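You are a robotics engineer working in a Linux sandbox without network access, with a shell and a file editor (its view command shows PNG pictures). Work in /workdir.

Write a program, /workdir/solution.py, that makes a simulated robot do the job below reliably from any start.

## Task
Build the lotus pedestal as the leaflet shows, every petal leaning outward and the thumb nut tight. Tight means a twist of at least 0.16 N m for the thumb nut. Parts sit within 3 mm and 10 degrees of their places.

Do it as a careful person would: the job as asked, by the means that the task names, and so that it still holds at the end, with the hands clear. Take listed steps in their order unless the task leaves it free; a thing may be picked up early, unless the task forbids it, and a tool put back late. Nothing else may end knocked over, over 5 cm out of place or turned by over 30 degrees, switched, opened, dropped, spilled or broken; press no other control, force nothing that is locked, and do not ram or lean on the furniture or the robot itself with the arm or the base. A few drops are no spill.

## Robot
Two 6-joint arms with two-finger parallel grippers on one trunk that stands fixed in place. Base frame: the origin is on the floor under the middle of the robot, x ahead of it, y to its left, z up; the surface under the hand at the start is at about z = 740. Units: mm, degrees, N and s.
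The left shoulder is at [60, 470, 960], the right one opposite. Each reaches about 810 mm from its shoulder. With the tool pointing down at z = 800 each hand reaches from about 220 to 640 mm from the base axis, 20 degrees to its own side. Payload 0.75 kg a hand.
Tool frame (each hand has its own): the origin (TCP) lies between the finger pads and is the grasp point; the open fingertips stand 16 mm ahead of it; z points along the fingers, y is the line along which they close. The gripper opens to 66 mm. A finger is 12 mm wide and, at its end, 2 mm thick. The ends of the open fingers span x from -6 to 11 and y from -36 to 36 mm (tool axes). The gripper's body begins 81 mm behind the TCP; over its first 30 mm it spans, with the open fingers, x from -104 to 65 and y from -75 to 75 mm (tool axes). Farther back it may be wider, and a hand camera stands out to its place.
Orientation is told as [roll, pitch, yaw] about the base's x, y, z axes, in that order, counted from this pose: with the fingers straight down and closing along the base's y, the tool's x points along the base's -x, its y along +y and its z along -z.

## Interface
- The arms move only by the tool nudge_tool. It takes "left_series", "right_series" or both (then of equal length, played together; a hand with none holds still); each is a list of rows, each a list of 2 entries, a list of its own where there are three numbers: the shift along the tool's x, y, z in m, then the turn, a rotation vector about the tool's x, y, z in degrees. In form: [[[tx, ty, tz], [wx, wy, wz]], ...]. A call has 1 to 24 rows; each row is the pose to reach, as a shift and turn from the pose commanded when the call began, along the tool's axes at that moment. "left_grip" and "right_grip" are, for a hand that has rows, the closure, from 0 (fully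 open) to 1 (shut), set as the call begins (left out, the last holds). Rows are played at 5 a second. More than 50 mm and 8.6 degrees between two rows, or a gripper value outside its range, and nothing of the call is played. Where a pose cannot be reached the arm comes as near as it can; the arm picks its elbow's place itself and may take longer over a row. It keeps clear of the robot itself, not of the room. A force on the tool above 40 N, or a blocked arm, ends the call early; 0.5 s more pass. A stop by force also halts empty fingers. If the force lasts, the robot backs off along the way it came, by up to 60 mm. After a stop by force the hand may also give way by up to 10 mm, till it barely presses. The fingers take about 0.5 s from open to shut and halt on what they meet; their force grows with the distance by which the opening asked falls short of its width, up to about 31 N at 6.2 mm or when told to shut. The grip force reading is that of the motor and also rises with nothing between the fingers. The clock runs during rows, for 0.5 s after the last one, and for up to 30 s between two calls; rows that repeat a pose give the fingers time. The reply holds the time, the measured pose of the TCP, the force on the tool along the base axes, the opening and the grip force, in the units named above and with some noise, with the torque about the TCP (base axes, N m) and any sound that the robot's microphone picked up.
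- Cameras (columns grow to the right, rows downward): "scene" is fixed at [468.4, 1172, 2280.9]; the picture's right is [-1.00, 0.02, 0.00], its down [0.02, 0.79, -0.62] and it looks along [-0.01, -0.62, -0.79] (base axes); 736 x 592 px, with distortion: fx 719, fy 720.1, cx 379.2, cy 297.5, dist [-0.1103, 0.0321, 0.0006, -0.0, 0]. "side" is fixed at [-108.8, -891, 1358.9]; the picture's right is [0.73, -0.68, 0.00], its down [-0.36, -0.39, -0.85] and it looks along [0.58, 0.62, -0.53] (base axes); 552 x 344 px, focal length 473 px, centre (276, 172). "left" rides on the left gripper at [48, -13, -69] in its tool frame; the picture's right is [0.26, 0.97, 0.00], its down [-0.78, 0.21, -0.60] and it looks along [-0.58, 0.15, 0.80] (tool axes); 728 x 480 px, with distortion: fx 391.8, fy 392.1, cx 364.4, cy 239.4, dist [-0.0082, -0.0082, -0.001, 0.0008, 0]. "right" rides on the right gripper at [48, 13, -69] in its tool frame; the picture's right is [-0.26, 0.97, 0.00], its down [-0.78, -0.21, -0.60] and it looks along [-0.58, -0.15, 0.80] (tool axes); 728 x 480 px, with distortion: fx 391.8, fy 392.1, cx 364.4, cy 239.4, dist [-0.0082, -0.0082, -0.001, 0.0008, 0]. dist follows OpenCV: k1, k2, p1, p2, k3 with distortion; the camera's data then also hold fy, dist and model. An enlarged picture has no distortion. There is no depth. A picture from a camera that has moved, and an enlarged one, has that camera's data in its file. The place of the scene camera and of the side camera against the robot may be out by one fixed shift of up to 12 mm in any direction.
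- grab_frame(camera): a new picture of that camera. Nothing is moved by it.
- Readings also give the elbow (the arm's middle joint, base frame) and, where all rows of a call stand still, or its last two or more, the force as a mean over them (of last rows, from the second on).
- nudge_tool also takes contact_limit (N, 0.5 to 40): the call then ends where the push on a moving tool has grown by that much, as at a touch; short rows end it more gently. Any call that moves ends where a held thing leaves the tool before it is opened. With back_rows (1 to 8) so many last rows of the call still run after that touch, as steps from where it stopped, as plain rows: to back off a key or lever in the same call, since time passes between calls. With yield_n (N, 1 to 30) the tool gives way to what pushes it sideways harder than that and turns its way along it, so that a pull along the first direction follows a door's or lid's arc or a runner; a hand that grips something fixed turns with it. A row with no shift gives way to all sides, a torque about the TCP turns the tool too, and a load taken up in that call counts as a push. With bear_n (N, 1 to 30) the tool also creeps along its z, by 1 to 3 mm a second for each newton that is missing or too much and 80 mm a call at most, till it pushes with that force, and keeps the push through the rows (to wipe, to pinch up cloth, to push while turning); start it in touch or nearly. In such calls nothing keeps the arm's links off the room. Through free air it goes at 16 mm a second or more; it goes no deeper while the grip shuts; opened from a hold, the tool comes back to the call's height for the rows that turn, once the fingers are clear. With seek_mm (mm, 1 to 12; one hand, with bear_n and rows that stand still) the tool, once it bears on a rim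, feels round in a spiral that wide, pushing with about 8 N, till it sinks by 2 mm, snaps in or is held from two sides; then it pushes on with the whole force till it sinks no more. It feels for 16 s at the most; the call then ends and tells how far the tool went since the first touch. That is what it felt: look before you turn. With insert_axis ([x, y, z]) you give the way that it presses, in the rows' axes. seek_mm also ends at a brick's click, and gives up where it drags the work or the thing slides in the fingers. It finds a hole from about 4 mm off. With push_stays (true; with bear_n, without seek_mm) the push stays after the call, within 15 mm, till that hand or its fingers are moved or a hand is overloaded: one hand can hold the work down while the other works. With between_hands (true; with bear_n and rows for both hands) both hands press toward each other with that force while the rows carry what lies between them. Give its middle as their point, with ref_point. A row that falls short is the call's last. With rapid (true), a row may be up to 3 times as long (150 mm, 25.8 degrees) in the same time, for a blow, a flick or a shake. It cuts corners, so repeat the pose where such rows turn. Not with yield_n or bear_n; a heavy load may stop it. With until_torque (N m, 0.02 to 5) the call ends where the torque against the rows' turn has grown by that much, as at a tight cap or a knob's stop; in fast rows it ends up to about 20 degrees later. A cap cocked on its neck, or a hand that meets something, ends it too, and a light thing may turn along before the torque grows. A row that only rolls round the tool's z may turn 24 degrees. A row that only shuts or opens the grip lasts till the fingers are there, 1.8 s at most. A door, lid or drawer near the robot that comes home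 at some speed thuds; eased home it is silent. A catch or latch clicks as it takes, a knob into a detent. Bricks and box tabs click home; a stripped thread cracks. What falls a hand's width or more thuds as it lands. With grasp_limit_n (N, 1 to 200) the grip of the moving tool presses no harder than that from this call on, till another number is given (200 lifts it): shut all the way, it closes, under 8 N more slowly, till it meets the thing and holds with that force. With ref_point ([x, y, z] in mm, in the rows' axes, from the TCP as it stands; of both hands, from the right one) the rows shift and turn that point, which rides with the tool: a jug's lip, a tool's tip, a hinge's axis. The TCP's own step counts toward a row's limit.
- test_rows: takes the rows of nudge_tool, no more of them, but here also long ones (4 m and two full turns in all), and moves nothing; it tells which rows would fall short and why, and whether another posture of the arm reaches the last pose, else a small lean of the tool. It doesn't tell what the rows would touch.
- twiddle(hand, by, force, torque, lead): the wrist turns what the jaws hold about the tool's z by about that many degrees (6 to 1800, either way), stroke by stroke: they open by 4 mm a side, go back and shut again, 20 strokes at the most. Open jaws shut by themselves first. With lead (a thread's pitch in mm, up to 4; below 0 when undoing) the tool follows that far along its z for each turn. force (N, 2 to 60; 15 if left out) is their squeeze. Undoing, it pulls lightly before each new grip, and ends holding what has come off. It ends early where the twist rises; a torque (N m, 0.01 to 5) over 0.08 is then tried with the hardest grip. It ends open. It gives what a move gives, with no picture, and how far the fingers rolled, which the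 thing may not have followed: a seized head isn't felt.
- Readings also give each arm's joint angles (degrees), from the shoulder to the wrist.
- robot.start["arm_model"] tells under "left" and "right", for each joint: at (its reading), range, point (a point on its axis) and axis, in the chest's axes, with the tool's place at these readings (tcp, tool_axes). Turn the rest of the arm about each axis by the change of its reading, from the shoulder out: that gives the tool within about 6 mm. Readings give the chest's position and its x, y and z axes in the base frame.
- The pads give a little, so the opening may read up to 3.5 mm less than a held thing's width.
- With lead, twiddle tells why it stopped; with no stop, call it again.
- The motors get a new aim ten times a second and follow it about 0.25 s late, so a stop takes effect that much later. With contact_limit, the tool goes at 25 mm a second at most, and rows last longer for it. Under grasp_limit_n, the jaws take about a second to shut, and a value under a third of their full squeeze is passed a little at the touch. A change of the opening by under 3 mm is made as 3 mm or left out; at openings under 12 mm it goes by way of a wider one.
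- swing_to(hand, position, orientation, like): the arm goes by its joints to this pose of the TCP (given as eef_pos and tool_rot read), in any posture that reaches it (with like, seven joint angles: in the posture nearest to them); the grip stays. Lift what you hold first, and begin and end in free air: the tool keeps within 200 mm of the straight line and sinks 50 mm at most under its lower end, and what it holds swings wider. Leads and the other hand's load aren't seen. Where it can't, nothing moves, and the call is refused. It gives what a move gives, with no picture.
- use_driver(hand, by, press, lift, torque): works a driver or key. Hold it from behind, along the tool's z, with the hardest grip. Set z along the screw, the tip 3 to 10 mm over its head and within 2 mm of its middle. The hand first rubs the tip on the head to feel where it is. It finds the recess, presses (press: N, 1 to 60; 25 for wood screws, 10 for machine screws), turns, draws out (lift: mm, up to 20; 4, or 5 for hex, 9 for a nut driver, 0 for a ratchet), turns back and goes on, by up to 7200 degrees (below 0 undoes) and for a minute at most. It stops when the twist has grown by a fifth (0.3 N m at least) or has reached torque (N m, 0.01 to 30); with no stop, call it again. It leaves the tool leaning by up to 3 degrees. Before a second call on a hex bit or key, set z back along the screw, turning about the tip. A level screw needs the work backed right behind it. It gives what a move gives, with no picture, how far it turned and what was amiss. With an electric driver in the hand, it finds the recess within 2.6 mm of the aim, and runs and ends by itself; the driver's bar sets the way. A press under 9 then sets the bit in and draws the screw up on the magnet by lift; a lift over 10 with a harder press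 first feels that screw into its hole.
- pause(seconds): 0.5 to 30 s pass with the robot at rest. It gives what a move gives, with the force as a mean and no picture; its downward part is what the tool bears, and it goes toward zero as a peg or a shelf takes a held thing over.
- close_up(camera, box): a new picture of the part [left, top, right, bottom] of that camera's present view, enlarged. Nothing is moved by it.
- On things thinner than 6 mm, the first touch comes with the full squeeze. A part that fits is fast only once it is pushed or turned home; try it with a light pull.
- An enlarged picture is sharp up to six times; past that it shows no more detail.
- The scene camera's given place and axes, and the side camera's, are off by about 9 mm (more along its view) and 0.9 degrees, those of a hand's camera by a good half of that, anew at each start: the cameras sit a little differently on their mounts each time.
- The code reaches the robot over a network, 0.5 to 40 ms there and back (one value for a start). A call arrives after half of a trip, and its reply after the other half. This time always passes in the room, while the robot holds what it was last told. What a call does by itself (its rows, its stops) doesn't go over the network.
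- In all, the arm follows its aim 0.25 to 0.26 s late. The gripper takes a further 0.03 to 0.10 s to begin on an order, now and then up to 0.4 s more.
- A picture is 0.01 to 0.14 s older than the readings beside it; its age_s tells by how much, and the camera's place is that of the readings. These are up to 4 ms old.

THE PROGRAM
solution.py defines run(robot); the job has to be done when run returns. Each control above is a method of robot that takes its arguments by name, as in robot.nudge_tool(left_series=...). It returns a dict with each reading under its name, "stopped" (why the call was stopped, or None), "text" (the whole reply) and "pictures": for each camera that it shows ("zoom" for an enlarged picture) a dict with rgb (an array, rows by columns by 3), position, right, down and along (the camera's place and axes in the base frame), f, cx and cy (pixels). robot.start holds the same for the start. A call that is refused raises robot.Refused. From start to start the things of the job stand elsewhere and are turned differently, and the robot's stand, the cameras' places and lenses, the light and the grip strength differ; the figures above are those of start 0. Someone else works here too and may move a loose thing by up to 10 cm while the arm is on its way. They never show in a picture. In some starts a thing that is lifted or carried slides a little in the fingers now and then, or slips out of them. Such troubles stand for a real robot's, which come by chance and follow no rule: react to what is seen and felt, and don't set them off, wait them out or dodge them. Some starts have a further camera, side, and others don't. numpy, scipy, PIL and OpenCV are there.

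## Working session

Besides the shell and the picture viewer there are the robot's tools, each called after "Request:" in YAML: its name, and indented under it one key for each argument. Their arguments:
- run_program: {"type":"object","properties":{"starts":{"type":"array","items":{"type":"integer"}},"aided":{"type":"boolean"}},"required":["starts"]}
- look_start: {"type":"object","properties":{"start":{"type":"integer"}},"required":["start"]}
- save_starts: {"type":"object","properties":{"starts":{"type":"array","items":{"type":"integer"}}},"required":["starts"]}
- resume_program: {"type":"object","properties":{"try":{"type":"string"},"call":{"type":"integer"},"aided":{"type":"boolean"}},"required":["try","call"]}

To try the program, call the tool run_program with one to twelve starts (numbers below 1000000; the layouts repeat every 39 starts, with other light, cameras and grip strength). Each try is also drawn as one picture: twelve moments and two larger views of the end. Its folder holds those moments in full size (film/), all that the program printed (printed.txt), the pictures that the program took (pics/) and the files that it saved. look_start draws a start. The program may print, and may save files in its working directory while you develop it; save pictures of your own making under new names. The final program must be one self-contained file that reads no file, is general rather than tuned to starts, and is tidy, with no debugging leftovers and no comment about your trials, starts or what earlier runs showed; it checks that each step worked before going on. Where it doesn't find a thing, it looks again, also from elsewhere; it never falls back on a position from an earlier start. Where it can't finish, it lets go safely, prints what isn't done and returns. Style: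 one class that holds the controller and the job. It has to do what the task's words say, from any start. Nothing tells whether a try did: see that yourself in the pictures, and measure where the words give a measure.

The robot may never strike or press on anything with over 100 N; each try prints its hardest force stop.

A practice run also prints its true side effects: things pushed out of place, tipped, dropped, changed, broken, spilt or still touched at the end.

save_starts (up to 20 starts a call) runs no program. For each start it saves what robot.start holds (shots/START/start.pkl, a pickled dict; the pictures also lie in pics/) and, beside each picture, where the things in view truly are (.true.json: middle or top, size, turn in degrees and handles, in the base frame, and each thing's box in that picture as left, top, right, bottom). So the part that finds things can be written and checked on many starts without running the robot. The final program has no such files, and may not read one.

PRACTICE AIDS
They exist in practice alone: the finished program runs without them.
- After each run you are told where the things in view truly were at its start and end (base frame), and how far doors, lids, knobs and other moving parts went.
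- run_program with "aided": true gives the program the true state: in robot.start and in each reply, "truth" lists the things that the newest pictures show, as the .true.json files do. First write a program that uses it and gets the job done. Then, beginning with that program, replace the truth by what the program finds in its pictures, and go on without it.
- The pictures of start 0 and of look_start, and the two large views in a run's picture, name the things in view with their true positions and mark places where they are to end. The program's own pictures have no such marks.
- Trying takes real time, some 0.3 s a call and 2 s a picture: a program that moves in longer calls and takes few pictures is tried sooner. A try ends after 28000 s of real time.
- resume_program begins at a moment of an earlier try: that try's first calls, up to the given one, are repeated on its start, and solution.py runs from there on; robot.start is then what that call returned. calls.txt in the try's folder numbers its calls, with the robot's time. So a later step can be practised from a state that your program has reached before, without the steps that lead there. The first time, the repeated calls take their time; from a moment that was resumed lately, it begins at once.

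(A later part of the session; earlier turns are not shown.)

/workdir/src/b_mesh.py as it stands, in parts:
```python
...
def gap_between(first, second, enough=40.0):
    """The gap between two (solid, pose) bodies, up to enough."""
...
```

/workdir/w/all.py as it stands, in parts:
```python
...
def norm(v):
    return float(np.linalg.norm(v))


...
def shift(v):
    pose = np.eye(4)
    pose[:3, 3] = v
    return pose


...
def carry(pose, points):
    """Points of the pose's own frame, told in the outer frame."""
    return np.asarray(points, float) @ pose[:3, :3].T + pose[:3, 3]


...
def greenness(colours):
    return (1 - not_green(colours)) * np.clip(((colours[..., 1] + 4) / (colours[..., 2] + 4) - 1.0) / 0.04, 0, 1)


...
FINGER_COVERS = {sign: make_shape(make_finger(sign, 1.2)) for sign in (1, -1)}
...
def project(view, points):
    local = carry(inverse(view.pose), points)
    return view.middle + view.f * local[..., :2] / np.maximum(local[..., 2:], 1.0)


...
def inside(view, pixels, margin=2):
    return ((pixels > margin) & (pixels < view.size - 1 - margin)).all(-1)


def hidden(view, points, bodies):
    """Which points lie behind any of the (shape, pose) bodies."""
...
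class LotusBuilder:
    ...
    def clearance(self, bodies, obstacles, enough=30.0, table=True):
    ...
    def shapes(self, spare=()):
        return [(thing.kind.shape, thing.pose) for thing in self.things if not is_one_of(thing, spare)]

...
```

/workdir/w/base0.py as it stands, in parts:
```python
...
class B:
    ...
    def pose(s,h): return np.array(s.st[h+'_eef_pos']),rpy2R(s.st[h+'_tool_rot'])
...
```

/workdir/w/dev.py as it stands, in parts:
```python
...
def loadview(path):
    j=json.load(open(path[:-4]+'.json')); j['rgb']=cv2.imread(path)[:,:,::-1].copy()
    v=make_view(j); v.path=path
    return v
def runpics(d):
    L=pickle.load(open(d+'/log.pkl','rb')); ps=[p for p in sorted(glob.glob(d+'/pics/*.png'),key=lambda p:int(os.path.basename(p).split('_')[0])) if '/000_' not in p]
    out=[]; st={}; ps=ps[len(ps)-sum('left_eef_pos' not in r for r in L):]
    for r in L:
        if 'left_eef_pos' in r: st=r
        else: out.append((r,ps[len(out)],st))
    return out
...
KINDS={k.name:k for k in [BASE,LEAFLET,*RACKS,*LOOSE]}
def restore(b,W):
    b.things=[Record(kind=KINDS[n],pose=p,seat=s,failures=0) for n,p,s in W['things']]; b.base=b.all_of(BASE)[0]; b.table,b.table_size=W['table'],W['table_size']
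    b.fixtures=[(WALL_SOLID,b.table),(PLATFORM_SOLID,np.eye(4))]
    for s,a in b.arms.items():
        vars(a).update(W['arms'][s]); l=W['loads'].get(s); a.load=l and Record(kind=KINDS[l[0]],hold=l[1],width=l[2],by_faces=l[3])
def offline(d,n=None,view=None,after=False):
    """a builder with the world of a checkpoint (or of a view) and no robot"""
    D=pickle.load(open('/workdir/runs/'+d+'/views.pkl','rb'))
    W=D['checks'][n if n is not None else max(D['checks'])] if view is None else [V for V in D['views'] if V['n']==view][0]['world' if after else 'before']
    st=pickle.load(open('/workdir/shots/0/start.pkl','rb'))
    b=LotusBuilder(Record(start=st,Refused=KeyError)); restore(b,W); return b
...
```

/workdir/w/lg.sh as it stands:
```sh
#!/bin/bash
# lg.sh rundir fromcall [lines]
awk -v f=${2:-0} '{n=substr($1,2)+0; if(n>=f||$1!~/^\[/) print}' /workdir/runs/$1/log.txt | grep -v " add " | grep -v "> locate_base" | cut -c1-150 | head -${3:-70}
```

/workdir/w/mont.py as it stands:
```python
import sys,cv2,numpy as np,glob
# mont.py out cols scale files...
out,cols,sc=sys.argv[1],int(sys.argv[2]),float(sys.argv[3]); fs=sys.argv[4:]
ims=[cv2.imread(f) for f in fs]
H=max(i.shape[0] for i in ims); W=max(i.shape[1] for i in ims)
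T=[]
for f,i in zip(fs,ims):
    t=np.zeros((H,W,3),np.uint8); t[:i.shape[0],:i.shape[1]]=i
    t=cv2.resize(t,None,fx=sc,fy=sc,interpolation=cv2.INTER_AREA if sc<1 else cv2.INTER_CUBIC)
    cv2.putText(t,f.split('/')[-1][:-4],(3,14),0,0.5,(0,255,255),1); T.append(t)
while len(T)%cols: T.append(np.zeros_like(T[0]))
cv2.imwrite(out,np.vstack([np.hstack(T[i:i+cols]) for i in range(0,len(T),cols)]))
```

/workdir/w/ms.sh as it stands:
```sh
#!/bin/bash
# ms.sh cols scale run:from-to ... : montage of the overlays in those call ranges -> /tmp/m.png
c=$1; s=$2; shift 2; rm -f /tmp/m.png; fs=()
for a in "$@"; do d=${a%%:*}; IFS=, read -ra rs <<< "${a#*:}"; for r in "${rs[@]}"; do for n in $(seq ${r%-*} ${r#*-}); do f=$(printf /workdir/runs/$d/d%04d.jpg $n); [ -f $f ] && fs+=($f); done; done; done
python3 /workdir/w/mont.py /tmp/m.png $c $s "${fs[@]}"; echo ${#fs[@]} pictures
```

View /tmp/m.png

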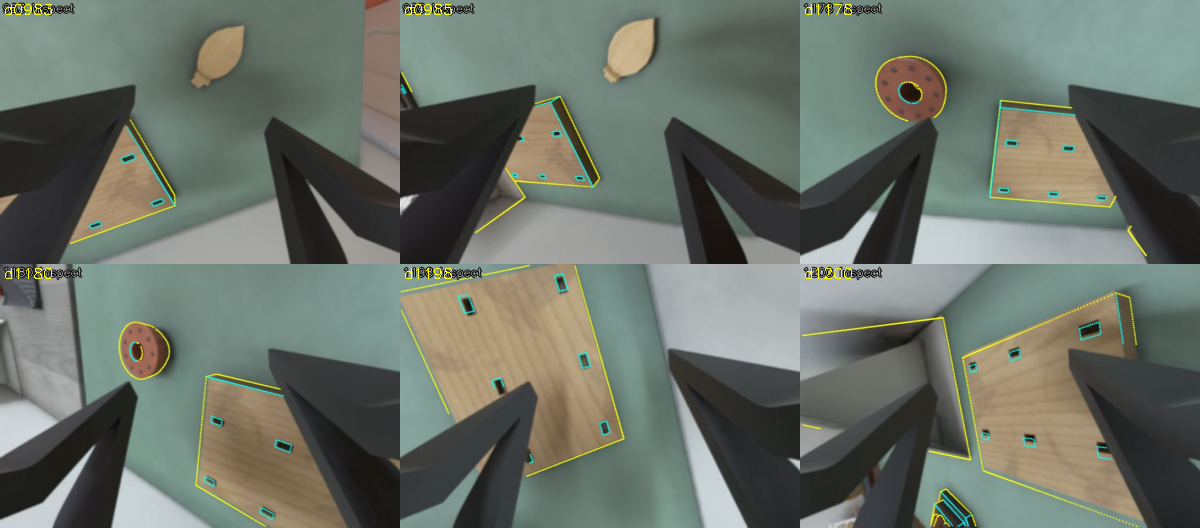

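```bash
cd /workdir; cat w/dev.py; sed -n 1,149p src/d_vision.py; grep -n "def clearance" -A22 src/f_control.py
```

```text
import sys,json,pickle,glob,time,os
for f in sorted(glob.glob('/workdir/src/[a-z]_*.py')): pass
exec(compile(''.join(open(f).read() for f in sorted(glob.glob('/workdir/src/[a-z]_*.py'))),'/workdir/w/all.py','exec'))
open('/workdir/w/all.py','w').write(''.join(open(f).read() for f in sorted(glob.glob('/workdir/src/[a-z]_*.py'))))
exec(open('/workdir/w/draw.py').read())
def loadview(path):
    j=json.load(open(path[:-4]+'.json')); j['rgb']=cv2.imread(path)[:,:,::-1].copy()
    v=make_view(j); v.path=path
    return v
def runpics(d):
    L=pickle.load(open(d+'/log.pkl','rb')); ps=[p for p in sorted(glob.glob(d+'/pics/*.png'),key=lambda p:int(os.path.basename(p).split('_')[0])) if '/000_' not in p]
    out=[]; st={}; ps=ps[len(ps)-sum('left_eef_pos' not in r for r in L):]
    for r in L:
        if 'left_eef_pos' in r: st=r
        else: out.append((r,ps[len(out)],st))
    return out
def fitdims(make,par,sig,items,tint=None,rounds=(10,6,4,4,3),slack=(8,8,8,3,3,5),extra=None):
    """joint fit of shape parameters and poses; items=[view,pose,others]"""
    par=np.array(par,float); p0=par.copy(); sig=np.array(sig,float); n=len(par)
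    E=[it[1].copy() for it in items]
    for reach in rounds:
        D=[]; cache={}
        for it in items:
            v,pose,oth=it[:3]; key=tuple(it[3:])
            if key not in cache:
                S=make(par,*key); cache[key]=S,[(make(par+np.eye(n)[k]*0.01,*key).points-S.points)/0.01 for k in range(n)]
            S,dV=cache[key]
            m=edge_points(v,S,pose,oth,most=600); e,t=m.edges,m.part
            if len(t)<3: D.append((np.zeros((1,4)),np.zeros((1,4)),np.zeros((1,6)),np.zeros((1,n)))); continue
            off,w=edges_across(v,m,reach,tint); J=pixel_rates(v,m,pose[:3,3])
            Jp=np.array([(((d[e[:,0]]*(1-t)+d[e[:,1]]*t)@pose[:3,:3].T)*J[:,:3]).sum(1) for d in dV]).T
            D.append((off,w,J,Jp))
        x=np.zeros(n+6*len(items))
        for sg in np.geomspace(reach/2,max(reach/6,0.7),7):
            H=np.zeros((len(x),len(x))); g=np.zeros(len(x)); sup=[]
            H[:n,:n]=np.diag(1/sig**2); g[:n]=-(par+x[:n]-p0)/sig**2
            if extra is not None:
                r0=extra(par+x[:n]); A=np.array([(extra(par+x[:n]+np.eye(n)[k]*0.01)-r0)/0.01 for k in range(n)]).T
                H[:n,:n]+=A.T@A; g[:n]-=A.T@r0
            for i,(off,w,J,Jp) in enumerate(D):
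                idx=np.r_[0:n,n+6*i:n+6*i+6]; A=np.c_[Jp,J]
                miss=off-(A@x[idx])[:,None]; b=w*np.exp(-.5*(miss/sg)**2); sup.append((np.minimum(2*w,1)*np.exp(-.5*(miss/1.2)**2)).max(1).mean()); b/=b.sum(1,keepdims=True)+0.15
                tr=0.3/max(sg,1)**2
                H[np.ix_(idx,idx)]+=tr*(A.T*b.sum(1))@A; g[idx]+=tr*A.T@(b*miss).sum(1)
                k=idx[n:]; P=1/np.array(slack,float)**2; H[k,k]+=P; g[k]-=P*(step_between(E[i],items[i][1])+x[k])
            x+=np.linalg.solve(H,g)
        par+=x[:n]
        for i,it in enumerate(items): it[1]=moved(it[1],x[n+6*i:n+6*i+6])
    return par,np.sqrt(np.diag(np.linalg.inv(H))[:n]),np.array(sup)
def runviews(d,tag=None):
    D=pickle.load(open(d+'/views.pkl','rb')); byn={r['n']:p for r,p,st in runpics(d)}; out=[]
    for V in D['views']:
        if tag and V['tag']!=tag and not (isinstance(tag,tuple) and V['tag'] in tag): continue
        v=loadview(byn[V['n']]); v.pose=V['pose']; v.n=V['n']; v.side=V['side']; v.V=V; v.read=V['read']
        v.covers=[(FINGER_COVERS[sg],V['tools'][s]@shift(Y*sg*V['widths'][s]/2)) for s in (v.side,-v.side) for sg in (1,-1)]+[(PALM_COVERS[-v.side],V['tools'][-v.side])]
        out.append(v)
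    return out
def ortho(views,z=740,x=(150,850),y=(-800,800),res=1.0):
    xs=np.arange(x[1],x[0],-res); ys=np.arange(y[1],y[0],-res); G=np.dstack([*np.meshgrid(xs,ys,indexing='ij'),np.full((len(xs),len(ys)),z)])
    out=np.zeros(G.shape,np.uint8); best=np.full(G.shape[:2],-1.0)
    for v in views:
        p=project(v,G); m=np.full(v.size[::-1],255,np.uint8)
        for s,P in v.covers[:2]: cv2.fillConvexPoly(m,cv2.convexHull(np.clip(project(v,carry(P,s.points)),-5000,5000).astype(np.int32)),0)
        ok=cv2.remap(m,p.astype(np.float32),None,0)>0; d=v.pose[:3,3]-G; q=d[...,2]/np.linalg.norm(d,axis=2)*ok
        im=cv2.remap(bgr(v),p.astype(np.float32),None,1); k=(q>best)&ok; out[k]=im[k]; best[k]=q[k]
    for yy in range(y[0],y[1],100): cv2.line(out,(int((y[1]-yy)/res),0),(int((y[1]-yy)/res),8),(0,255,255)); cv2.putText(out,str(yy),(int((y[1]-yy)/res),20),0,.4,(0,255,255))
    for xx in range(x[0]+50,x[1],100): cv2.line(out,(0,int((x[1]-xx)/res)),(8,int((x[1]-xx)/res)),(0,255,255)); cv2.putText(out,str(xx),(10,int((x[1]-xx)/res)),0,.4,(0,255,255))
    return out
KINDS={k.name:k for k in [BASE,LEAFLET,*RACKS,*LOOSE]}
def restore(b,W):
    b.things=[Record(kind=KINDS[n],pose=p,seat=s,failures=0) for n,p,s in W['things']]; b.base=b.all_of(BASE)[0]; b.table,b.table_size=W['table'],W['table_size']
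    b.fixtures=[(WALL_SOLID,b.table),(PLATFORM_SOLID,np.eye(4))]
    for s,a in b.arms.items():
        vars(a).update(W['arms'][s]); l=W['loads'].get(s); a.load=l and Record(kind=KINDS[l[0]],hold=l[1],width=l[2],by_faces=l[3])
def offline(d,n=None,view=None,after=False):
    """a builder with the world of a checkpoint (or of a view) and no robot"""
    D=pickle.load(open('/workdir/runs/'+d+'/views.pkl','rb'))
    W=D['checks'][n if n is not None else max(D['checks'])] if view is None else [V for V in D['views'] if V['n']==view][0]['world' if after else 'before']
    st=pickle.load(open('/workdir/shots/0/start.pkl','rb'))
    b=LotusBuilder(Record(start=st,Refused=KeyError)); restore(b,W); return b
def body_name(b,body):
    for t in b.things:
        if t.kind.solid is body[0] and t.pose is body[1]: return t.kind.name
    return {id(WALL_SOLID):'wall',id(PLATFORM_SOLID):'platform',id(FOREARM_SOLID):'forearm',id(PALM_SOLIDS[1]):'palm',id(PALM_SOLIDS[-1]):'palm',id(FINGER_SOLIDS[1]):'finger',id(FINGER_SOLIDS[-1]):'finger'}.get(id(body[0]),'load')
def gaps(b,arm,joints,below=30):
    return sorted((round(g,1),body_name(b,x),body_name(b,o)) for x in b.arm_bodies(arm,joints) for o in b.obstacles(arm) for g in [gap_between(x,o,below)] if g<below)
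# ---------------------------------------------------------------- pictures

def make_view(picture):
    """A picture without distortion, with the camera pose that the robot reports for it."""
    rgb, f = np.ascontiguousarray(picture["rgb"]), picture["f"]
    if "dist" in picture:
        lens = np.array([[f, 0, picture["cx"]], [0, picture["fy"], picture["cy"]], [0, 0, 1]])
        plain = lens.copy()
        plain[1, 1] = f
        rgb = cv2.undistort(rgb, lens, np.array(picture["dist"], float), None, plain)
    pose = frame(picture["position"], picture["along"], picture["right"])
    return Record(smooth=cv2.GaussianBlur(rgb.astype(np.float32), (0, 0), 1.0), f=f, pose=pose, reported=pose,
                  middle=np.array([picture["cx"], picture["cy"]]), size=np.array(rgb.shape[1::-1]),
                  covers=[], slopes=None, error=1.2)


def project(view, points):
    local = carry(inverse(view.pose), points)
    return view.middle + view.f * local[..., :2] / np.maximum(local[..., 2:], 1.0)


def on_level(view, pixels, height):
    """Where the rays through these pixels meet a level plane."""
    pixels = np.asarray(pixels, float)
    rays = np.concatenate([(pixels - view.middle) / view.f, np.ones_like(pixels[..., :1])], -1)
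    rays = rays @ view.pose[:3, :3].T
    eye = view.pose[:3, 3]
    return eye + rays * (height - eye[2]) / np.minimum(rays[..., 2:], -1e-3)


def inside(view, pixels, margin=2):
    return ((pixels > margin) & (pixels < view.size - 1 - margin)).all(-1)


def hidden(view, points, bodies):
    """Which points lie behind any of the (shape, pose) bodies."""
    eye = view.pose[:3, 3]
    rays = (points - eye).astype(np.float32)
    limit = 1 + 0.35 / np.linalg.norm(rays, axis=1)[:, None]
    covered = np.zeros(len(points), bool)
    pixels = project(view, points)
    for shape, pose in bodies:
        corners = carry(pose, shape.points)
        flat = project(view, corners)
        near = ~covered & ((pixels >= flat.min(0)) & (pixels <= flat.max(0))).all(1)
        if not near.any():
            continue
        faces = shape.faces[shape.normals @ carry(inverse(pose), eye) > shape.levels]
        a, b, c = (corners - eye)[faces.T].transpose(0, 2, 1)
        duals = cross(b, c), cross(c, a), cross(a, b)
        volume = np.minimum((duals[0] * a).sum(0), -1e-9)
        u, v, w = (rays[near] @ (dual / volume).astype(np.float32) for dual in duals)
        covered[near] = ((np.minimum(np.minimum(u, v), w) >= 0) & (u + v + w > limit[near])).any(1)
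    return covered


def edge_points(view, shape, pose, others=(), most=260):
    """Points on the shape's visible edges, with their pixels and outward normals there."""
    edges, rim = shown_edges(shape, carry(inverse(pose), view.pose[:3, 3]))
    corners = carry(pose, shape.points)
    keep = ((corners - view.pose[:3, 3]) @ view.pose[:3, 2] > 8)[edges].all(1)
    edges, rim = edges[keep], rim[keep]
    flat = project(view, corners)
    run = flat[edges[:, 1]] - flat[edges[:, 0]]
    length = np.maximum(np.linalg.norm(run, axis=1), 1e-6)
    counted = np.minimum(length, view.size[0])
    whole = counted.sum() + 1e-6
    counted *= ((flat[edges].max(1) > 0) & (flat[edges].min(1) < view.size)).all(1)
    total = np.cumsum(counted)
    spacing = max(3.0, counted.sum() / (2 * most))
    marks = np.arange(1.0, counted.sum(), spacing)
    index = np.searchsorted(total, marks)
    part = (1 - (total[index] - marks) / counted[index])[:, None]
    points = corners[edges[index, 0]] * (1 - part) + corners[edges[index, 1]] * part
    pixels = project(view, points)
    keep = inside(view, pixels)
    keep[keep] = ~hidden(view, points[keep], [*view.covers, *others, (shape, pose)])
    index = index[keep]
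    normals = np.c_[-run[index, 1], run[index, 0]] / length[index, None]
    return Record(points=points[keep], pixels=pixels[keep], normals=normals, rim=rim[index],
                  length=len(index) * spacing, share=len(index) * spacing / whole,
                  edges=edges[index], part=part[keep])


def edges_across(view, marks, reach, tint=None):
    """Offsets and weights of the likeliest edges that cross each mark's normal.

    With a tint, a rim counts less where what lies inside it has another colour.
    """
    steps = np.arange(-reach, reach + 1)
    line = marks.pixels[:, None] + marks.normals[:, None] * np.arange(-reach - 4, reach + 5)[None, :, None]
    along = (marks.normals[:, ::-1] * [1, -1])[:, None]
    colours = sum(cv2.remap(view.smooth, (line + along * k).astype(np.float32), None, cv2.INTER_LINEAR,
                            borderMode=cv2.BORDER_REPLICATE) for k in (-2, 0, 2)) / 3
    slope = colours[:, 2:] - colours[:, :-2]
    hue = slope - colours[:, 1:-1] * (slope.sum(2) / (colours[:, 1:-1].sum(2) + 30))[..., None]
    size = np.sqrt((slope ** 2).sum(2) + 4 * (hue ** 2).sum(2))
    left, here, right = size[:, 2:-4], size[:, 3:-3], size[:, 4:-2]
    contrast = here / (colours[:, 4:-4].mean(2) + 25)
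    weight = np.where((here >= left) & (here > right), np.clip((contrast - 0.04) / 0.2, 0, 1), 0)
    weight = weight * np.sqrt(here / (cv2.dilate(here, np.ones((1, 9), np.uint8)) + 1e-6))
    if tint is not None:
        inner, outer = tint(colours[:, 1:-7]), tint(colours[:, 7:-1])
        weight = np.where(marks.rim[:, None], weight * (0.1 + 0.9 * inner) * (1 - 0.3 * outer), weight)
    offset = steps + (right - left) / np.maximum(4 * here - 2 * (left + right), 1e-6)
    best = np.argsort(-weight * np.exp(-(steps / reach) ** 2), axis=1)[:, :4]
    return np.take_along_axis(offset, best, 1), np.take_along_axis(weight, best, 1)


def pixel_rates(view, marks, origin):
    """Pixels along the marks' normals for each mm and degree of a step about origin."""
    local = carry(inverse(view.pose), marks.points)
    pull = np.c_[marks.normals, -(marks.normals * local[:, :2]).sum(1) / local[:, 2]] * view.f / local[:, 2:]
    pull = pull @ view.pose[:3, :3].T
    return np.c_[pull, np.radians(cross((marks.points - origin).T, pull.T).T)]


def oriented_edges(view):
    """For eight directions: how near each place is to an edge that faces that way (half size)."""
    logs = np.log(cv2.resize(view.smooth, None, fx=0.5, fy=0.5, interpolation=cv2.INTER_AREA) + 25)
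    layers = np.dstack([logs.mean(2), 2 * (logs[..., 0] - logs[..., 1]), logs[..., 1] - logs[..., 2]])
    dx, dy = (cv2.Sobel(layers, cv2.CV_32F, *order, scale=0.25) for order in ((1, 0), (0, 1)))
    sizes = [np.sqrt(((dx * np.float32(np.cos(a)) + dy * np.float32(np.sin(a))) ** 2).sum(2))
             for a in np.arange(8) * np.pi / 8]
    maps = []
    for k in range(8):
        clear = np.clip((sizes[k] - 1.5 * sizes[(k + 4) % 8] - 0.03) / 0.2, 0, 1)
        wide = cv2.GaussianBlur(cv2.dilate(clear, np.ones((3, 3), np.uint8)), (0, 0), 1.2)
        maps.append(np.pad(wide - cv2.blur(wide, (21, 21)) / 2, 81))
    return maps


def slide(view, shape, pose, reach, others=(), level=False):
    """The pose, moved by up to reach mm to where its edges match best, and that match.

    It moves across the line of sight or, with level, at its own height.
    """
    marks = edge_points(view, shape, pose, others, most=110)
    if len(marks.points) < 12:
        return pose, 0.0
    if view.slopes is None:
        view.slopes = oriented_edges(view)
    middle = marks.points.mean(0)
    scale = view.f / carry(inverse(view.pose), middle)[2]
    r = int(np.clip(reach * scale / 2, 2, 80))
    kinds = np.round(np.arctan2(marks.normals[:, 1], marks.normals[:, 0]) * 8 / np.pi).astype(int) % 8
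    score = np.zeros((2 * r + 1, 2 * r + 1), np.float32)
    for (column, row), k in zip(((marks.pixels + 0.5) / 2).astype(int) + 81, kinds):
        score += view.slopes[k][row - r:row + r + 1, column - r:column + r + 1]
205:    def clearance(self, bodies, obstacles, enough=30.0, table=True):
206-        gap = enough
207-        for body in bodies:
208-            if table:
209-                gap = min(gap, (body[0].dots @ body[1][2, :3]).min() + body[1][2, 3] - TABLE)
210-            for obstacle in obstacles:
211-                gap = gap_between(body, obstacle, gap) if gap > 0 else gap
212-        return gap
213-
214-    def room_for(self, arm, poses, width, obstacles, enough=10.0):
215-        """The least gap around a hand at these poses. Its body needs more, and its fingertips may meet the table."""
216-        gap = enough
217-        for pose in poses:
218-            joints = self.reach(arm, pose)
219-            if joints is None:
220-                return -np.inf
221-            palm, *fingers, forearm = self.arm_bodies(arm, joints, width)
222-            if self.clearance(fingers, []) < -1.0:
223-                return -1.0
224-            gap = self.clearance(fingers, obstacles, gap, table=False)
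225-            gap = self.clearance([palm, forearm], obstacles, gap + 4) - 4 if gap > 0 else gap
226-            if gap <= 0:
227-                break
```

```bash
cd /workdir; mkdir -p old/c8 && cp src/*.py old/c8/; grep -n "def gap_between" -B14 -A16 src/b_mesh.py; cat > /tmp/mir.py <<'E'
exec(open('/workdir/w/dev.py').read())
import re
def feats(b,found,views):
    body=found.kind.solid,found.pose
    known=[(t.kind.solid,t.pose) for t in b.things]+b.fixtures[:1]
    gap=min([b.clearance([body],[],9)]+[gap_between(body,k,9) for k in known])
    out=[]
    for v in views:
        pts=carry(found.pose,found.kind.solid.dots[::3]); px=project(v,pts); s=inside(v,px)
        if s.mean()<0.3: continue
        s[s]=~hidden(v,pts[s],v.covers+b.shapes())
        if s.mean()<0.15: continue
        col=v.smooth[px[s,1].astype(int),px[s,0].astype(int)]
        behind=hidden(v,v.pose[:3,3]+(pts[s]-v.pose[:3,3])*2,b.shapes())
        out.append((round(s.mean(),2),round(float(found.kind.tint(col).mean()),2),round(float(greenness(col).mean()),2),round(behind.mean(),2)))
    return round(gap,1),sorted(out,reverse=True)[:3]
for d in sys.argv[1:]:
    log=open(f'/workdir/runs/{d}/log.txt').read().split('\n')
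    bad=[]
    for i,l in enumerate(log):
        if "!! inspect" in l and "isn't where" in l:
            m=[x for x in log[:i] if '> inspect' in x][-1]; bad.append(np.array(re.search(r'@\[(.*?)\]',m).group(1).split(),float))
    D=pickle.load(open(f'/workdir/runs/{d}/views.pkl','rb')); byn={r['n']:p for r,p,st in runpics(f'/workdir/runs/{d}')}
    b=offline(d); Vs=D['views']; print('==',d)
    def load(V):
        v=loadview(byn[V['n']]); v.pose=V['pose']; v.covers=[(FINGER_COVERS[sg],V['tools'][s]@shift(Y*sg*V['widths'][s]/2)) for s in (V['side'],-V['side']) for sg in (1,-1)]; return v
    for i,V in enumerate(Vs):
        if 'world' not in V or V['world']['table'] is None or V['tag'] not in('inspect','survey','locate_base','count_petals'): continue
        old=V['before']['things']; first=V['before']['table'] is None
        new=[(n,p) for n,p,s in V['world']['things'] if s is None and 'petal' in n and 'ring' not in n and 'skirt' not in n and not any(n==m and norm(p[:3,3]-q[:3,3])<15 for m,q,_ in old)]
        if not new: continue
        k=14 if first else 7 if V['tag']=='survey' else 2 if Vs[i-1]['tag']=='inspect' and V['n']-Vs[i-1]['n']<=3 and V['tag']=='inspect' else 1
        views=[load(W) for W in Vs[max(i-k+1,0):i+1]]
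        for n,p in new:
            restore(b,V['world']); b.things=[t for t in b.things if t.pose is not p]
            isbad=any(norm(p[:3,3]-x)<1 for x in bad)
            if first and not isbad: continue
            print('BAD ' if isbad else 'good',V['n'],V['tag'],n,p[:3,3].round(),*feats(b,Record(kind=KINDS[n],pose=p),views))
E
python3 /tmp/mir.py 028_start25 028_start10 028_start1 028_start13 028_start8 028_start22 028_start23 028_start19 2>&1 | sed 's/np.float64//g; s/[()]//g' | cut -c1-150
```

```text
113-    dots = np.vstack(dots)
114-    dots = dots[np.unique(np.round(dots / (0.4 * spacing)), axis=0, return_index=True)[1]]
115-    middle = (dots.max(0) + dots.min(0)) / 2
116-    return Record(planes=np.vstack(planes), firsts=np.cumsum([0] + [len(p) for p in planes[:-1]]), dots=dots,
117-                  middle=middle, radius=np.linalg.norm(dots - middle, axis=1).max())
118-
119-
120-def distances(solid, pose, points):
121-    """About how far each point lies outside the solid."""
122-    local = carry(inverse(pose), points)
123-    heights = solid.planes[:, :3] @ local.T + solid.planes[:, 3:]
124-    return np.maximum.reduceat(heights, solid.firsts).min(0)
125-
126-
127:def gap_between(first, second, enough=40.0):
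128-    """The gap between two (solid, pose) bodies, up to enough."""
129-    gap = enough
130-    middles = [carry(pose, solid.middle) for solid, pose in (first, second)]
131-    if norm(middles[0] - middles[1]) < first[0].radius + second[0].radius + enough:
132-        for (solid, pose), (other, other_pose), middle in zip((first, second), (second, first), middles):
133-            dots = carry(other_pose, other.dots)
134-            dots = dots[((dots - middle) ** 2).sum(1) < (solid.radius + enough) ** 2]
135-            if len(dots):
136-                gap = min(gap, distances(solid, pose, dots).min())
137-    return float(gap)
138-
139-
== 028_start25
good 754 inspect small petal [ 703. -386.  746.] -2.8 [0.89, 0.85, 0.1, 0.0]
BAD  754 inspect small petal [ 701. -337.  746.] -2.8 [0.95, 0.82, 0.16, 0.07]
good 764 inspect small petal [ 703. -308.  748.] -3.8 [0.92, 0.87, 0.09, 0.02]
good 764 inspect small petal [ 703. -273.  745.] -4.3 [0.66, 0.93, 0.06, 0.12]
good 779 inspect small petal [ 702. -342.  746.] -2.2 [0.94, 0.8, 0.15, 0.0]
good 808 inspect small petal [ 704. -395.  746.] -3.3 [1.0, 0.73, 0.24, 0.0]
BAD  962 locate_base small petal [454. 201. 750.] -0.6 []
BAD  994 locate_base small petal [429. -41. 769.] -5.9 []
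BAD  1051 count_petals small petal [ 561. -325.  757.] -8.7 [0.52, 1.0, 0.0, 0.94]
good 1051 count_petals small petal [ 543. -239.  755.] -0.7 [0.44, 0.84, 0.11, 1.0]
BAD  1052 locate_base small petal [ 561. -325.  757.] -8.7 [0.52, 1.0, 0.0, 0.94]
good 1052 locate_base small petal [ 543. -239.  755.] -0.7 [0.45, 0.96, 0.01, 1.0]
good 1073 inspect small petal [ 445. -339.  746.] -1.1 [0.98, 0.88, 0.11, 0.0]
BAD  1101 locate_base small petal [417. 106. 748.] -2.5 [0.18, 0.69, 0.23, 0.0]
good 1129 count_petals small petal [ 255. -110.  749.] -8.3 [0.39, 0.77, 0.08, 0.62]
good 1130 locate_base small petal [ 255. -110.  749.] -8.3 [0.39, 0.79, 0.11, 0.62]
good 1132 count_petals small petal [ 263. -168.  752.] -4.8 [0.85, 0.91, 0.08, 0.91]
good 1133 locate_base small petal [ 263. -168.  752.] -4.8 [0.85, 0.85, 0.12, 0.91]
BAD  1136 locate_base small petal [ 494. -419.  752.] 0.7 [0.44, 1.0, 0.0, 0.41]
BAD  1185 count_petals small petal [ 604. -263.  748.] -8.6 []
BAD  1186 locate_base small petal [ 604. -263.  748.] -8.6 [0.61, 0.88, 0.1, 0.74]
BAD  1195 count_petals small petal [ 647. -319.  751.] -2.6 []
BAD  1196 locate_base small petal [ 647. -319.  751.] -2.6 [0.66, 0.72, 0.26, 0.0]
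BAD  1203 count_petals small petal [ 501. -435.  751.] -6.8 [0.76, 0.64, 0.31, 0.32]
BAD  1204 locate_base small petal [ 501. -435.  751.] -6.8 [0.76, 0.75, 0.21, 0.32]
BAD  1215 count_petals small petal [ 528. -213.  753.] 0.8 [0.35, 0.65, 0.12, 0.59]
BAD  1216 locate_base small petal [ 528. -213.  753.] 0.8 [0.35, 0.72, 0.03, 0.59]
BAD  1226 count_petals small petal [ 511. -395.  747.] -2.5 [0.4, 0.48, 0.49, 0.16]
BAD  1227 locate_base small petal [ 511. -395.  747.] -2.5 [0.39, 0.6, 0.37, 0.17]
BAD  1237 count_petals small petal [ 498. -368.  749.] -2.5 [0.26, 0.97, 0.01, 0.75]
BAD  1238 locate_base small petal [ 498. -368.  749.] -2.5 [0.26, 1.0, 0.0, 0.75]
BAD  1248 count_petals small petal [ 598. -230.  749.] -8.5 [0.4, 0.89, 0.03, 0.64]
BAD  1249 locate_base small petal [ 598. -230.  749.] -8.5 [0.4, 0.94, 0.0, 0.64]
BAD  1259 count_petals small petal [ 529. -212.  754.] -0.0 [0.4, 0.74, 0.12, 0.6]
BAD  1260 locate_base small petal [ 529. -212.  754.] -0.0 [0.4, 0.8, 0.04, 0.6]
good 1281 inspect small petal [ 641. -303.  756.] -3.6 [0.61, 0.5, 0.48, 0.34, 0.24, 1.0, 0.0, 0.6]
== 028_start10
BAD  108 survey small petal [588. 227. 746.] -2.0 [0.47, 1.0, 0.0, 0.0, 0.21, 0.96, 0.0, 0.0]
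good 489 inspect large petal [710. 394. 746.] -5.4 [0.69, 0.75, 0.07, 0.0, 0.63, 0.82, 0.04, 0.0]
good 629 inspect small petal [ 504. -119.  747.] -0.0 [1.0, 0.96, 0.03, 0.0]
good 735 inspect small petal [558. 269. 755.] -2.5 [1.0, 0.65, 0.35, 0.0]
BAD  737 inspect small petal [559. 304. 747.] -2.5 [1.0, 0.7, 0.28, 0.0, 0.97, 0.52, 0.43, 0.0]
good 949 survey small petal [ 618. -298.  747.] -8.7 []
BAD  968 inspect small petal [ 561. -295.  752.] -8.7 [0.23, 0.86, 0.12, 1.0, 0.21, 0.59, 0.39, 1.0]
BAD  1032 survey small petal [591. 237. 752.] 3.6 [0.52, 0.99, 0.01, 0.0]
good 1070 survey small petal [ 618. -298.  747.] -8.7 []
good 1155 survey small petal [ 604. -302.  764.] -0.6 [0.97, 0.93, 0.06, 1.0, 0.92, 0.81, 0.18, 1.0, 0.37, 1.0, 0.0, 1.0]
== 028_start1
good 367 inspect large petal [750. 492. 748.] -15.0 [0.22, 0.79, 0.0, 0.0]
good 377 inspect large petal [684. 574. 747.] -5.9 [0.75, 0.79, 0.0, 0.0]
good 377 inspect large petal [684. 608. 747.] -3.1 [0.61, 0.81, 0.0, 0.17]
good 386 inspect large petal [673. 565. 747.] -2.0 [0.84, 0.84, 0.0, 0.04]
good 702 inspect small petal [ 539. -319.  746.] -2.4 [1.0, 1.0, 0.0, 0.06]
good 779 inspect small petal [ 680. -273.  746.] -0.6 [1.0, 0.95, 0.03, 0.0]
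== 028_start13
BAD  414 inspect small petal [557. 286. 767.] -3.8 [0.32, 0.89, 0.06, 0.55]
good 706 inspect small petal [ 732. -474.  747.] 0.3 [1.0, 0.99, 0.0, 0.0]
good 827 survey small petal [ 531. -288.  751.] -1.0 [1.0, 0.97, 0.02, 0.39, 0.9, 0.81, 0.18, 0.2, 0.68, 0.85, 0.11, 0.02]
== 028_start8
good 864 survey small petal [442. 280. 747.] -0.1 [1.0, 0.98, 0.01, 0.0, 1.0, 0.97, 0.02, 0.0, 1.0, 0.86, 0.11, 0.0]
== 028_start22
good 836 inspect small petal [ 679. -322.  748.] -4.2 [0.45, 1.0, 0.0, 0.0]
good 858 inspect small petal [ 681. -380.  747.] -3.3 [1.0, 1.0, 0.0, 0.0]
good 869 inspect small petal [ 665. -409.  746.] -1.5 [1.0, 0.99, 0.0, 0.0]
== 028_start23
good 282 inspect large petal [508. 186. 755.] -7.5 [0.78, 0.96, 0.0, 0.65]
good 282 inspect large petal [578. 181. 757.] -8.6 [0.85, 0.91, 0.0, 0.86]
== 028_start19
good 350 inspect large petal [667. 516. 748.] -8.4 [0.24, 0.63, 0.0, 0.0]
good 377 inspect large petal [668. 514. 748.] -8.7 [0.31, 0.3, 0.0, 0.1]
good 386 inspect large petal [699. 567. 748.] -0.1 [1.0, 0.63, 0.01, 0.0]
good 466 inspect large petal [667. 513. 748.] -8.7 [0.25, 0.59, 0.0, 0.0]
```

```bash
cd /workdir; bash w/lg.sh 028_start1 865 200 | grep -E "set_on|measure|peck|sits|true_view|take|grip" | cut -c1-130 | head -44; bash w/lg.sh 028_start13 955 200 | grep -E "set_on|measure|peck|sits|true_view|take|grip" | cut -c1-130 | head -12; rm -f /tmp/m.png; bash w/ms.sh 3 0.6 028_start1:873-880,909-910 028_start13:973-974
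```

```text
[866 1390s]   grip right -> 26.70
[868 1391s]   measure_load right -> 0.91 [-1.0 0.1 1.7 0.3 0.8 0.5]
[868 1391s] > set_on_stud right
[874 1397s]  true_view view873 -> 0.61
[874 1397s]  true_view view874 -> 0.64
[874 1397s]  measure_load right -> 0.83 [-0.5 3.2 0.1 -0.0 -0.3 7.3]
[878 1404s]  peck right -> [0.0 0.0 0.0]
[880 1405s]  true_view view880 -> 0.63
[880 1405s]  measure_load right -> 0.85 [1.6 -11.8 5.6 0.5 0.7 -4.6]
[880 1405s]  sits_on_stud left -> False
[881 1406s]  !! set_on_stud RuntimeError("the thumb nut doesn't go over the stud")
[882 1407s] > set_on_stud right
[885 1414s]   grip right -> 42.70
[890 1420s]  > take right thumb nut@[502.6 -461.8 738.5] {width=28 style=(0,180) cost=0.00 opening=42 room=10.00}
[897 1430s]   grip right -> 26.70
[899 1431s]   measure_load right -> 0.90 [0.8 0.0 2.6 0.2 1.0 -0.6]
[899 1431s] > set_on_stud right
[905 1438s]  true_view view904 -> 0.66
[905 1438s]  true_view view905 -> 0.69
[905 1438s]  measure_load right -> 0.85 [-0.6 2.1 -0.6 0.0 -0.4 4.2]
[908 1443s]  peck right -> [0.0 0.0 0.0]
[910 1443s]  true_view view910 -> 0.65
[910 1443s]  measure_load right -> 0.82 [2.2 -12.9 7.0 0.6 -0.6 -3.4]
[910 1443s]  sits_on_stud left -> False
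[911 1445s]  !! set_on_stud RuntimeError("the thumb nut doesn't go over the stud")
[912 1446s] > set_on_stud right
[915 1452s]   grip right -> 42.70
[920 1459s]  > take right thumb nut@[502.4 -459.7 738.5] {width=28 style=(0,180) cost=0.00 opening=42 room=10.00}
[927 1468s]   grip right -> 26.70
[929 1469s]   measure_load right -> 0.91 [-0.7 0.1 1.8 -0.0 0.7 0.1]
[929 1469s] > set_on_stud right
[935 1476s]  true_view view934 -> 0.62
[935 1476s]  true_view view935 -> 0.62
[935 1476s]  measure_load right -> 0.83 [0.5 2.3 -0.4 0.4 -0.6 1.0]
[939 1480s]  peck right -> [0.0 0.0 0.0]
[941 1481s]  true_view view941 -> 0.61
[941 1481s]  measure_load right -> 0.68 [-0.4 -12.4 6.3 1.4 -0.3 -0.4]
[941 1481s]  sits_on_stud left -> False
[942 1482s]  !! set_on_stud RuntimeError("the thumb nut doesn't go over the stud")
[943 1483s] > set_on_stud right
[946 1490s]   grip right -> 42.70
[951 1497s]  > take right thumb nut@[500.9 -458.8 738.6] {width=28 style=(0,0) cost=0.00 opening=42 room=10.00}
[956 1504s]   grip right -> 26.80
[958 1506s]   measure_load right -> 0.91 [-0.6 0.2 2.3 0.4 0.6 -0.3]
[956 1480s]   grip right -> 26.50
[958 1482s]   measure_load right -> 0.94 [-1.1 0.2 -1.9 -0.3 0.3 -0.3]
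[958 1482s] > set_on_stud right
[964 1488s]  true_view view963 -> 0.67
[964 1488s]  true_view view964 -> 0.58
[964 1488s]  measure_load right -> 0.92 [1.3 -1.2 -1.7 -0.2 -0.2 -0.9]
[972 1498s]  peck right -> [-0.2 0.7 -0.0]
[974 1499s]  true_view view974 -> 0.64
[974 1499s]  measure_load right -> 0.71 [2.1 -5.3 0.8 -0.0 13.0 -0.0]
[974 1499s]  sits_on_stud left -> False
[975 1500s]  !! set_on_stud RuntimeError("the thumb nut doesn't go over the stud")
[976 1501s] > set_on_stud right
5 pictures
```

View /tmp/m.png

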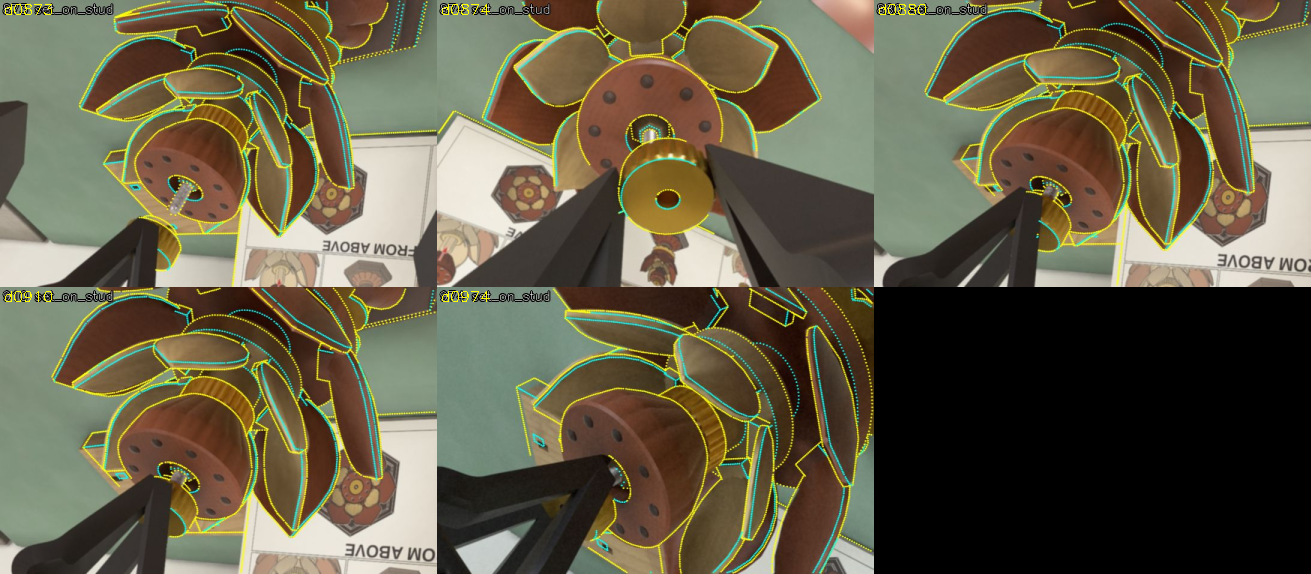

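```bash
cd /workdir; bash w/lg.sh 028_start7 200 400 | grep -E "take|grip |STOP|plan_" | cut -c1-135 | head -50; rm -f /tmp/m.png; bash w/ms.sh 3 0.6 028_start7:205-208,240-241,252-254,262-264
```

```text
[205 341s]  plan_petal_grasp left -> {width=54.51 style=(0,0,0) cost=0.26 opening=66 room=10.00}
[205 341s]  > take left large petal@[332.0 387.2 748.2] {width=54.51 style=(0,0,0) cost=0.26 opening=66 room=10.00}
[211 353s]   grip left -> 60.50
[212 354s]   grip left -> 65.80
[213 356s]   !! take RuntimeError('the grip on the large petal failed')
[218 361s]  plan_petal_grasp left -> {width=54.51 style=(0,0,0) cost=0.25 opening=66 room=10.00}
[218 361s]  > take left large petal@[331.5 386.7 748.2] {width=54.51 style=(0,0,0) cost=0.25 opening=66 room=10.00}
[224 373s]   grip left -> 63.80
[225 374s]   grip left -> 63.60
[226 375s]   !! take RuntimeError('the grip on the large petal failed')
[231 383s]  plan_petal_grasp left -> {width=6.43 style=(-12,180) cost=0.70 opening=24.43 room=5.31}
[231 383s]  > take left large petal@[528.6 270.4 760.2] {width=6.43 style=(-12,180) cost=0.70 opening=24.43 room=5.31}
[233 389s]   !! take RuntimeError("the large petal isn't where it was")
[236 393s]  plan_petal_grasp left -> {width=54.51 style=(0,0,180) cost=0.01 opening=66 room=10.00}
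[236 393s]  > take left large petal@[575.0 532.4 749.3] {width=54.51 style=(0,0,180) cost=0.01 opening=66 room=10.00}
[243 405s]   grip left -> 62.30
[244 406s]   grip left -> 66.00
[245 407s]   !! take RuntimeError('the grip on the large petal failed')
[250 413s]  plan_petal_grasp left -> {width=54.51 style=(0,0,0) cost=0.32 opening=66 room=10.00}
[250 413s]  > take left large petal@[331.5 386.9 747.9] {width=54.51 style=(0,0,0) cost=0.32 opening=66 room=10.00}
[257 426s]   grip left -> 61.40
[258 427s]   STOPPED nudge_tool stopped in row 1 (left hand): the force on the tool passed its limit at 42 N (the readings are from aft
[258 427s]   grip left -> 61.60
[259 429s]   !! take RuntimeError('the grip on the large petal failed')
[263 432s]  plan_petal_grasp left -> {width=54.51 style=(0,0,0) cost=0.04 opening=66 room=10.00}
[263 432s]  > take left large petal@[271.3 219.9 747.5] {width=54.51 style=(0,0,0) cost=0.04 opening=66 room=10.00}
[270 443s]   grip left -> 53.90
[271 444s]   grip left -> 53.20
[282 459s]  grip right -> 5.50
[283 460s]  grip left -> 65.10
[285 462s]  grip left -> 65.10
[304 486s]  grip right -> 21.60
[310 494s]  plan_petal_grasp left -> {width=6.43 style=(-12,180) cost=0.61 opening=24.43 room=6.01}
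[310 494s]  > take left large petal@[530.5 272.1 760.5] {width=6.43 style=(-12,180) cost=0.61 opening=24.43 room=6.01}
[315 503s]   grip left -> 5.50
[329 525s]  grip left -> 21.60
[335 534s]  plan_petal_grasp left -> {width=54.51 style=(0,0,180) cost=0.01 opening=66 room=10.00}
[335 534s]  > take left large petal@[576.4 532.4 750.0] {width=54.51 style=(0,0,180) cost=0.01 opening=66 room=10.00}
[342 542s]   grip left -> 53.50
[343 543s]   grip left -> 53.00
[354 560s]  grip right -> 5.50
[355 561s]  grip left -> 64.90
[357 564s]  grip left -> 64.90
[373 587s]  grip right -> 21.60
[381 597s]   grip right -> 15.60
[386 613s]   grip right -> 35.60
[392 620s]  plan_petal_grasp left -> {width=54.51 style=(0,0,0) cost=0.25 opening=66 room=10.00}
[392 620s]  > take left large petal@[331.5 386.7 748.0] {width=54.51 style=(0,0,0) cost=0.25 opening=66 room=10.00}
[398 632s]   grip left -> 60.70
[399 633s]   grip left -> 65.80
4 pictures
```

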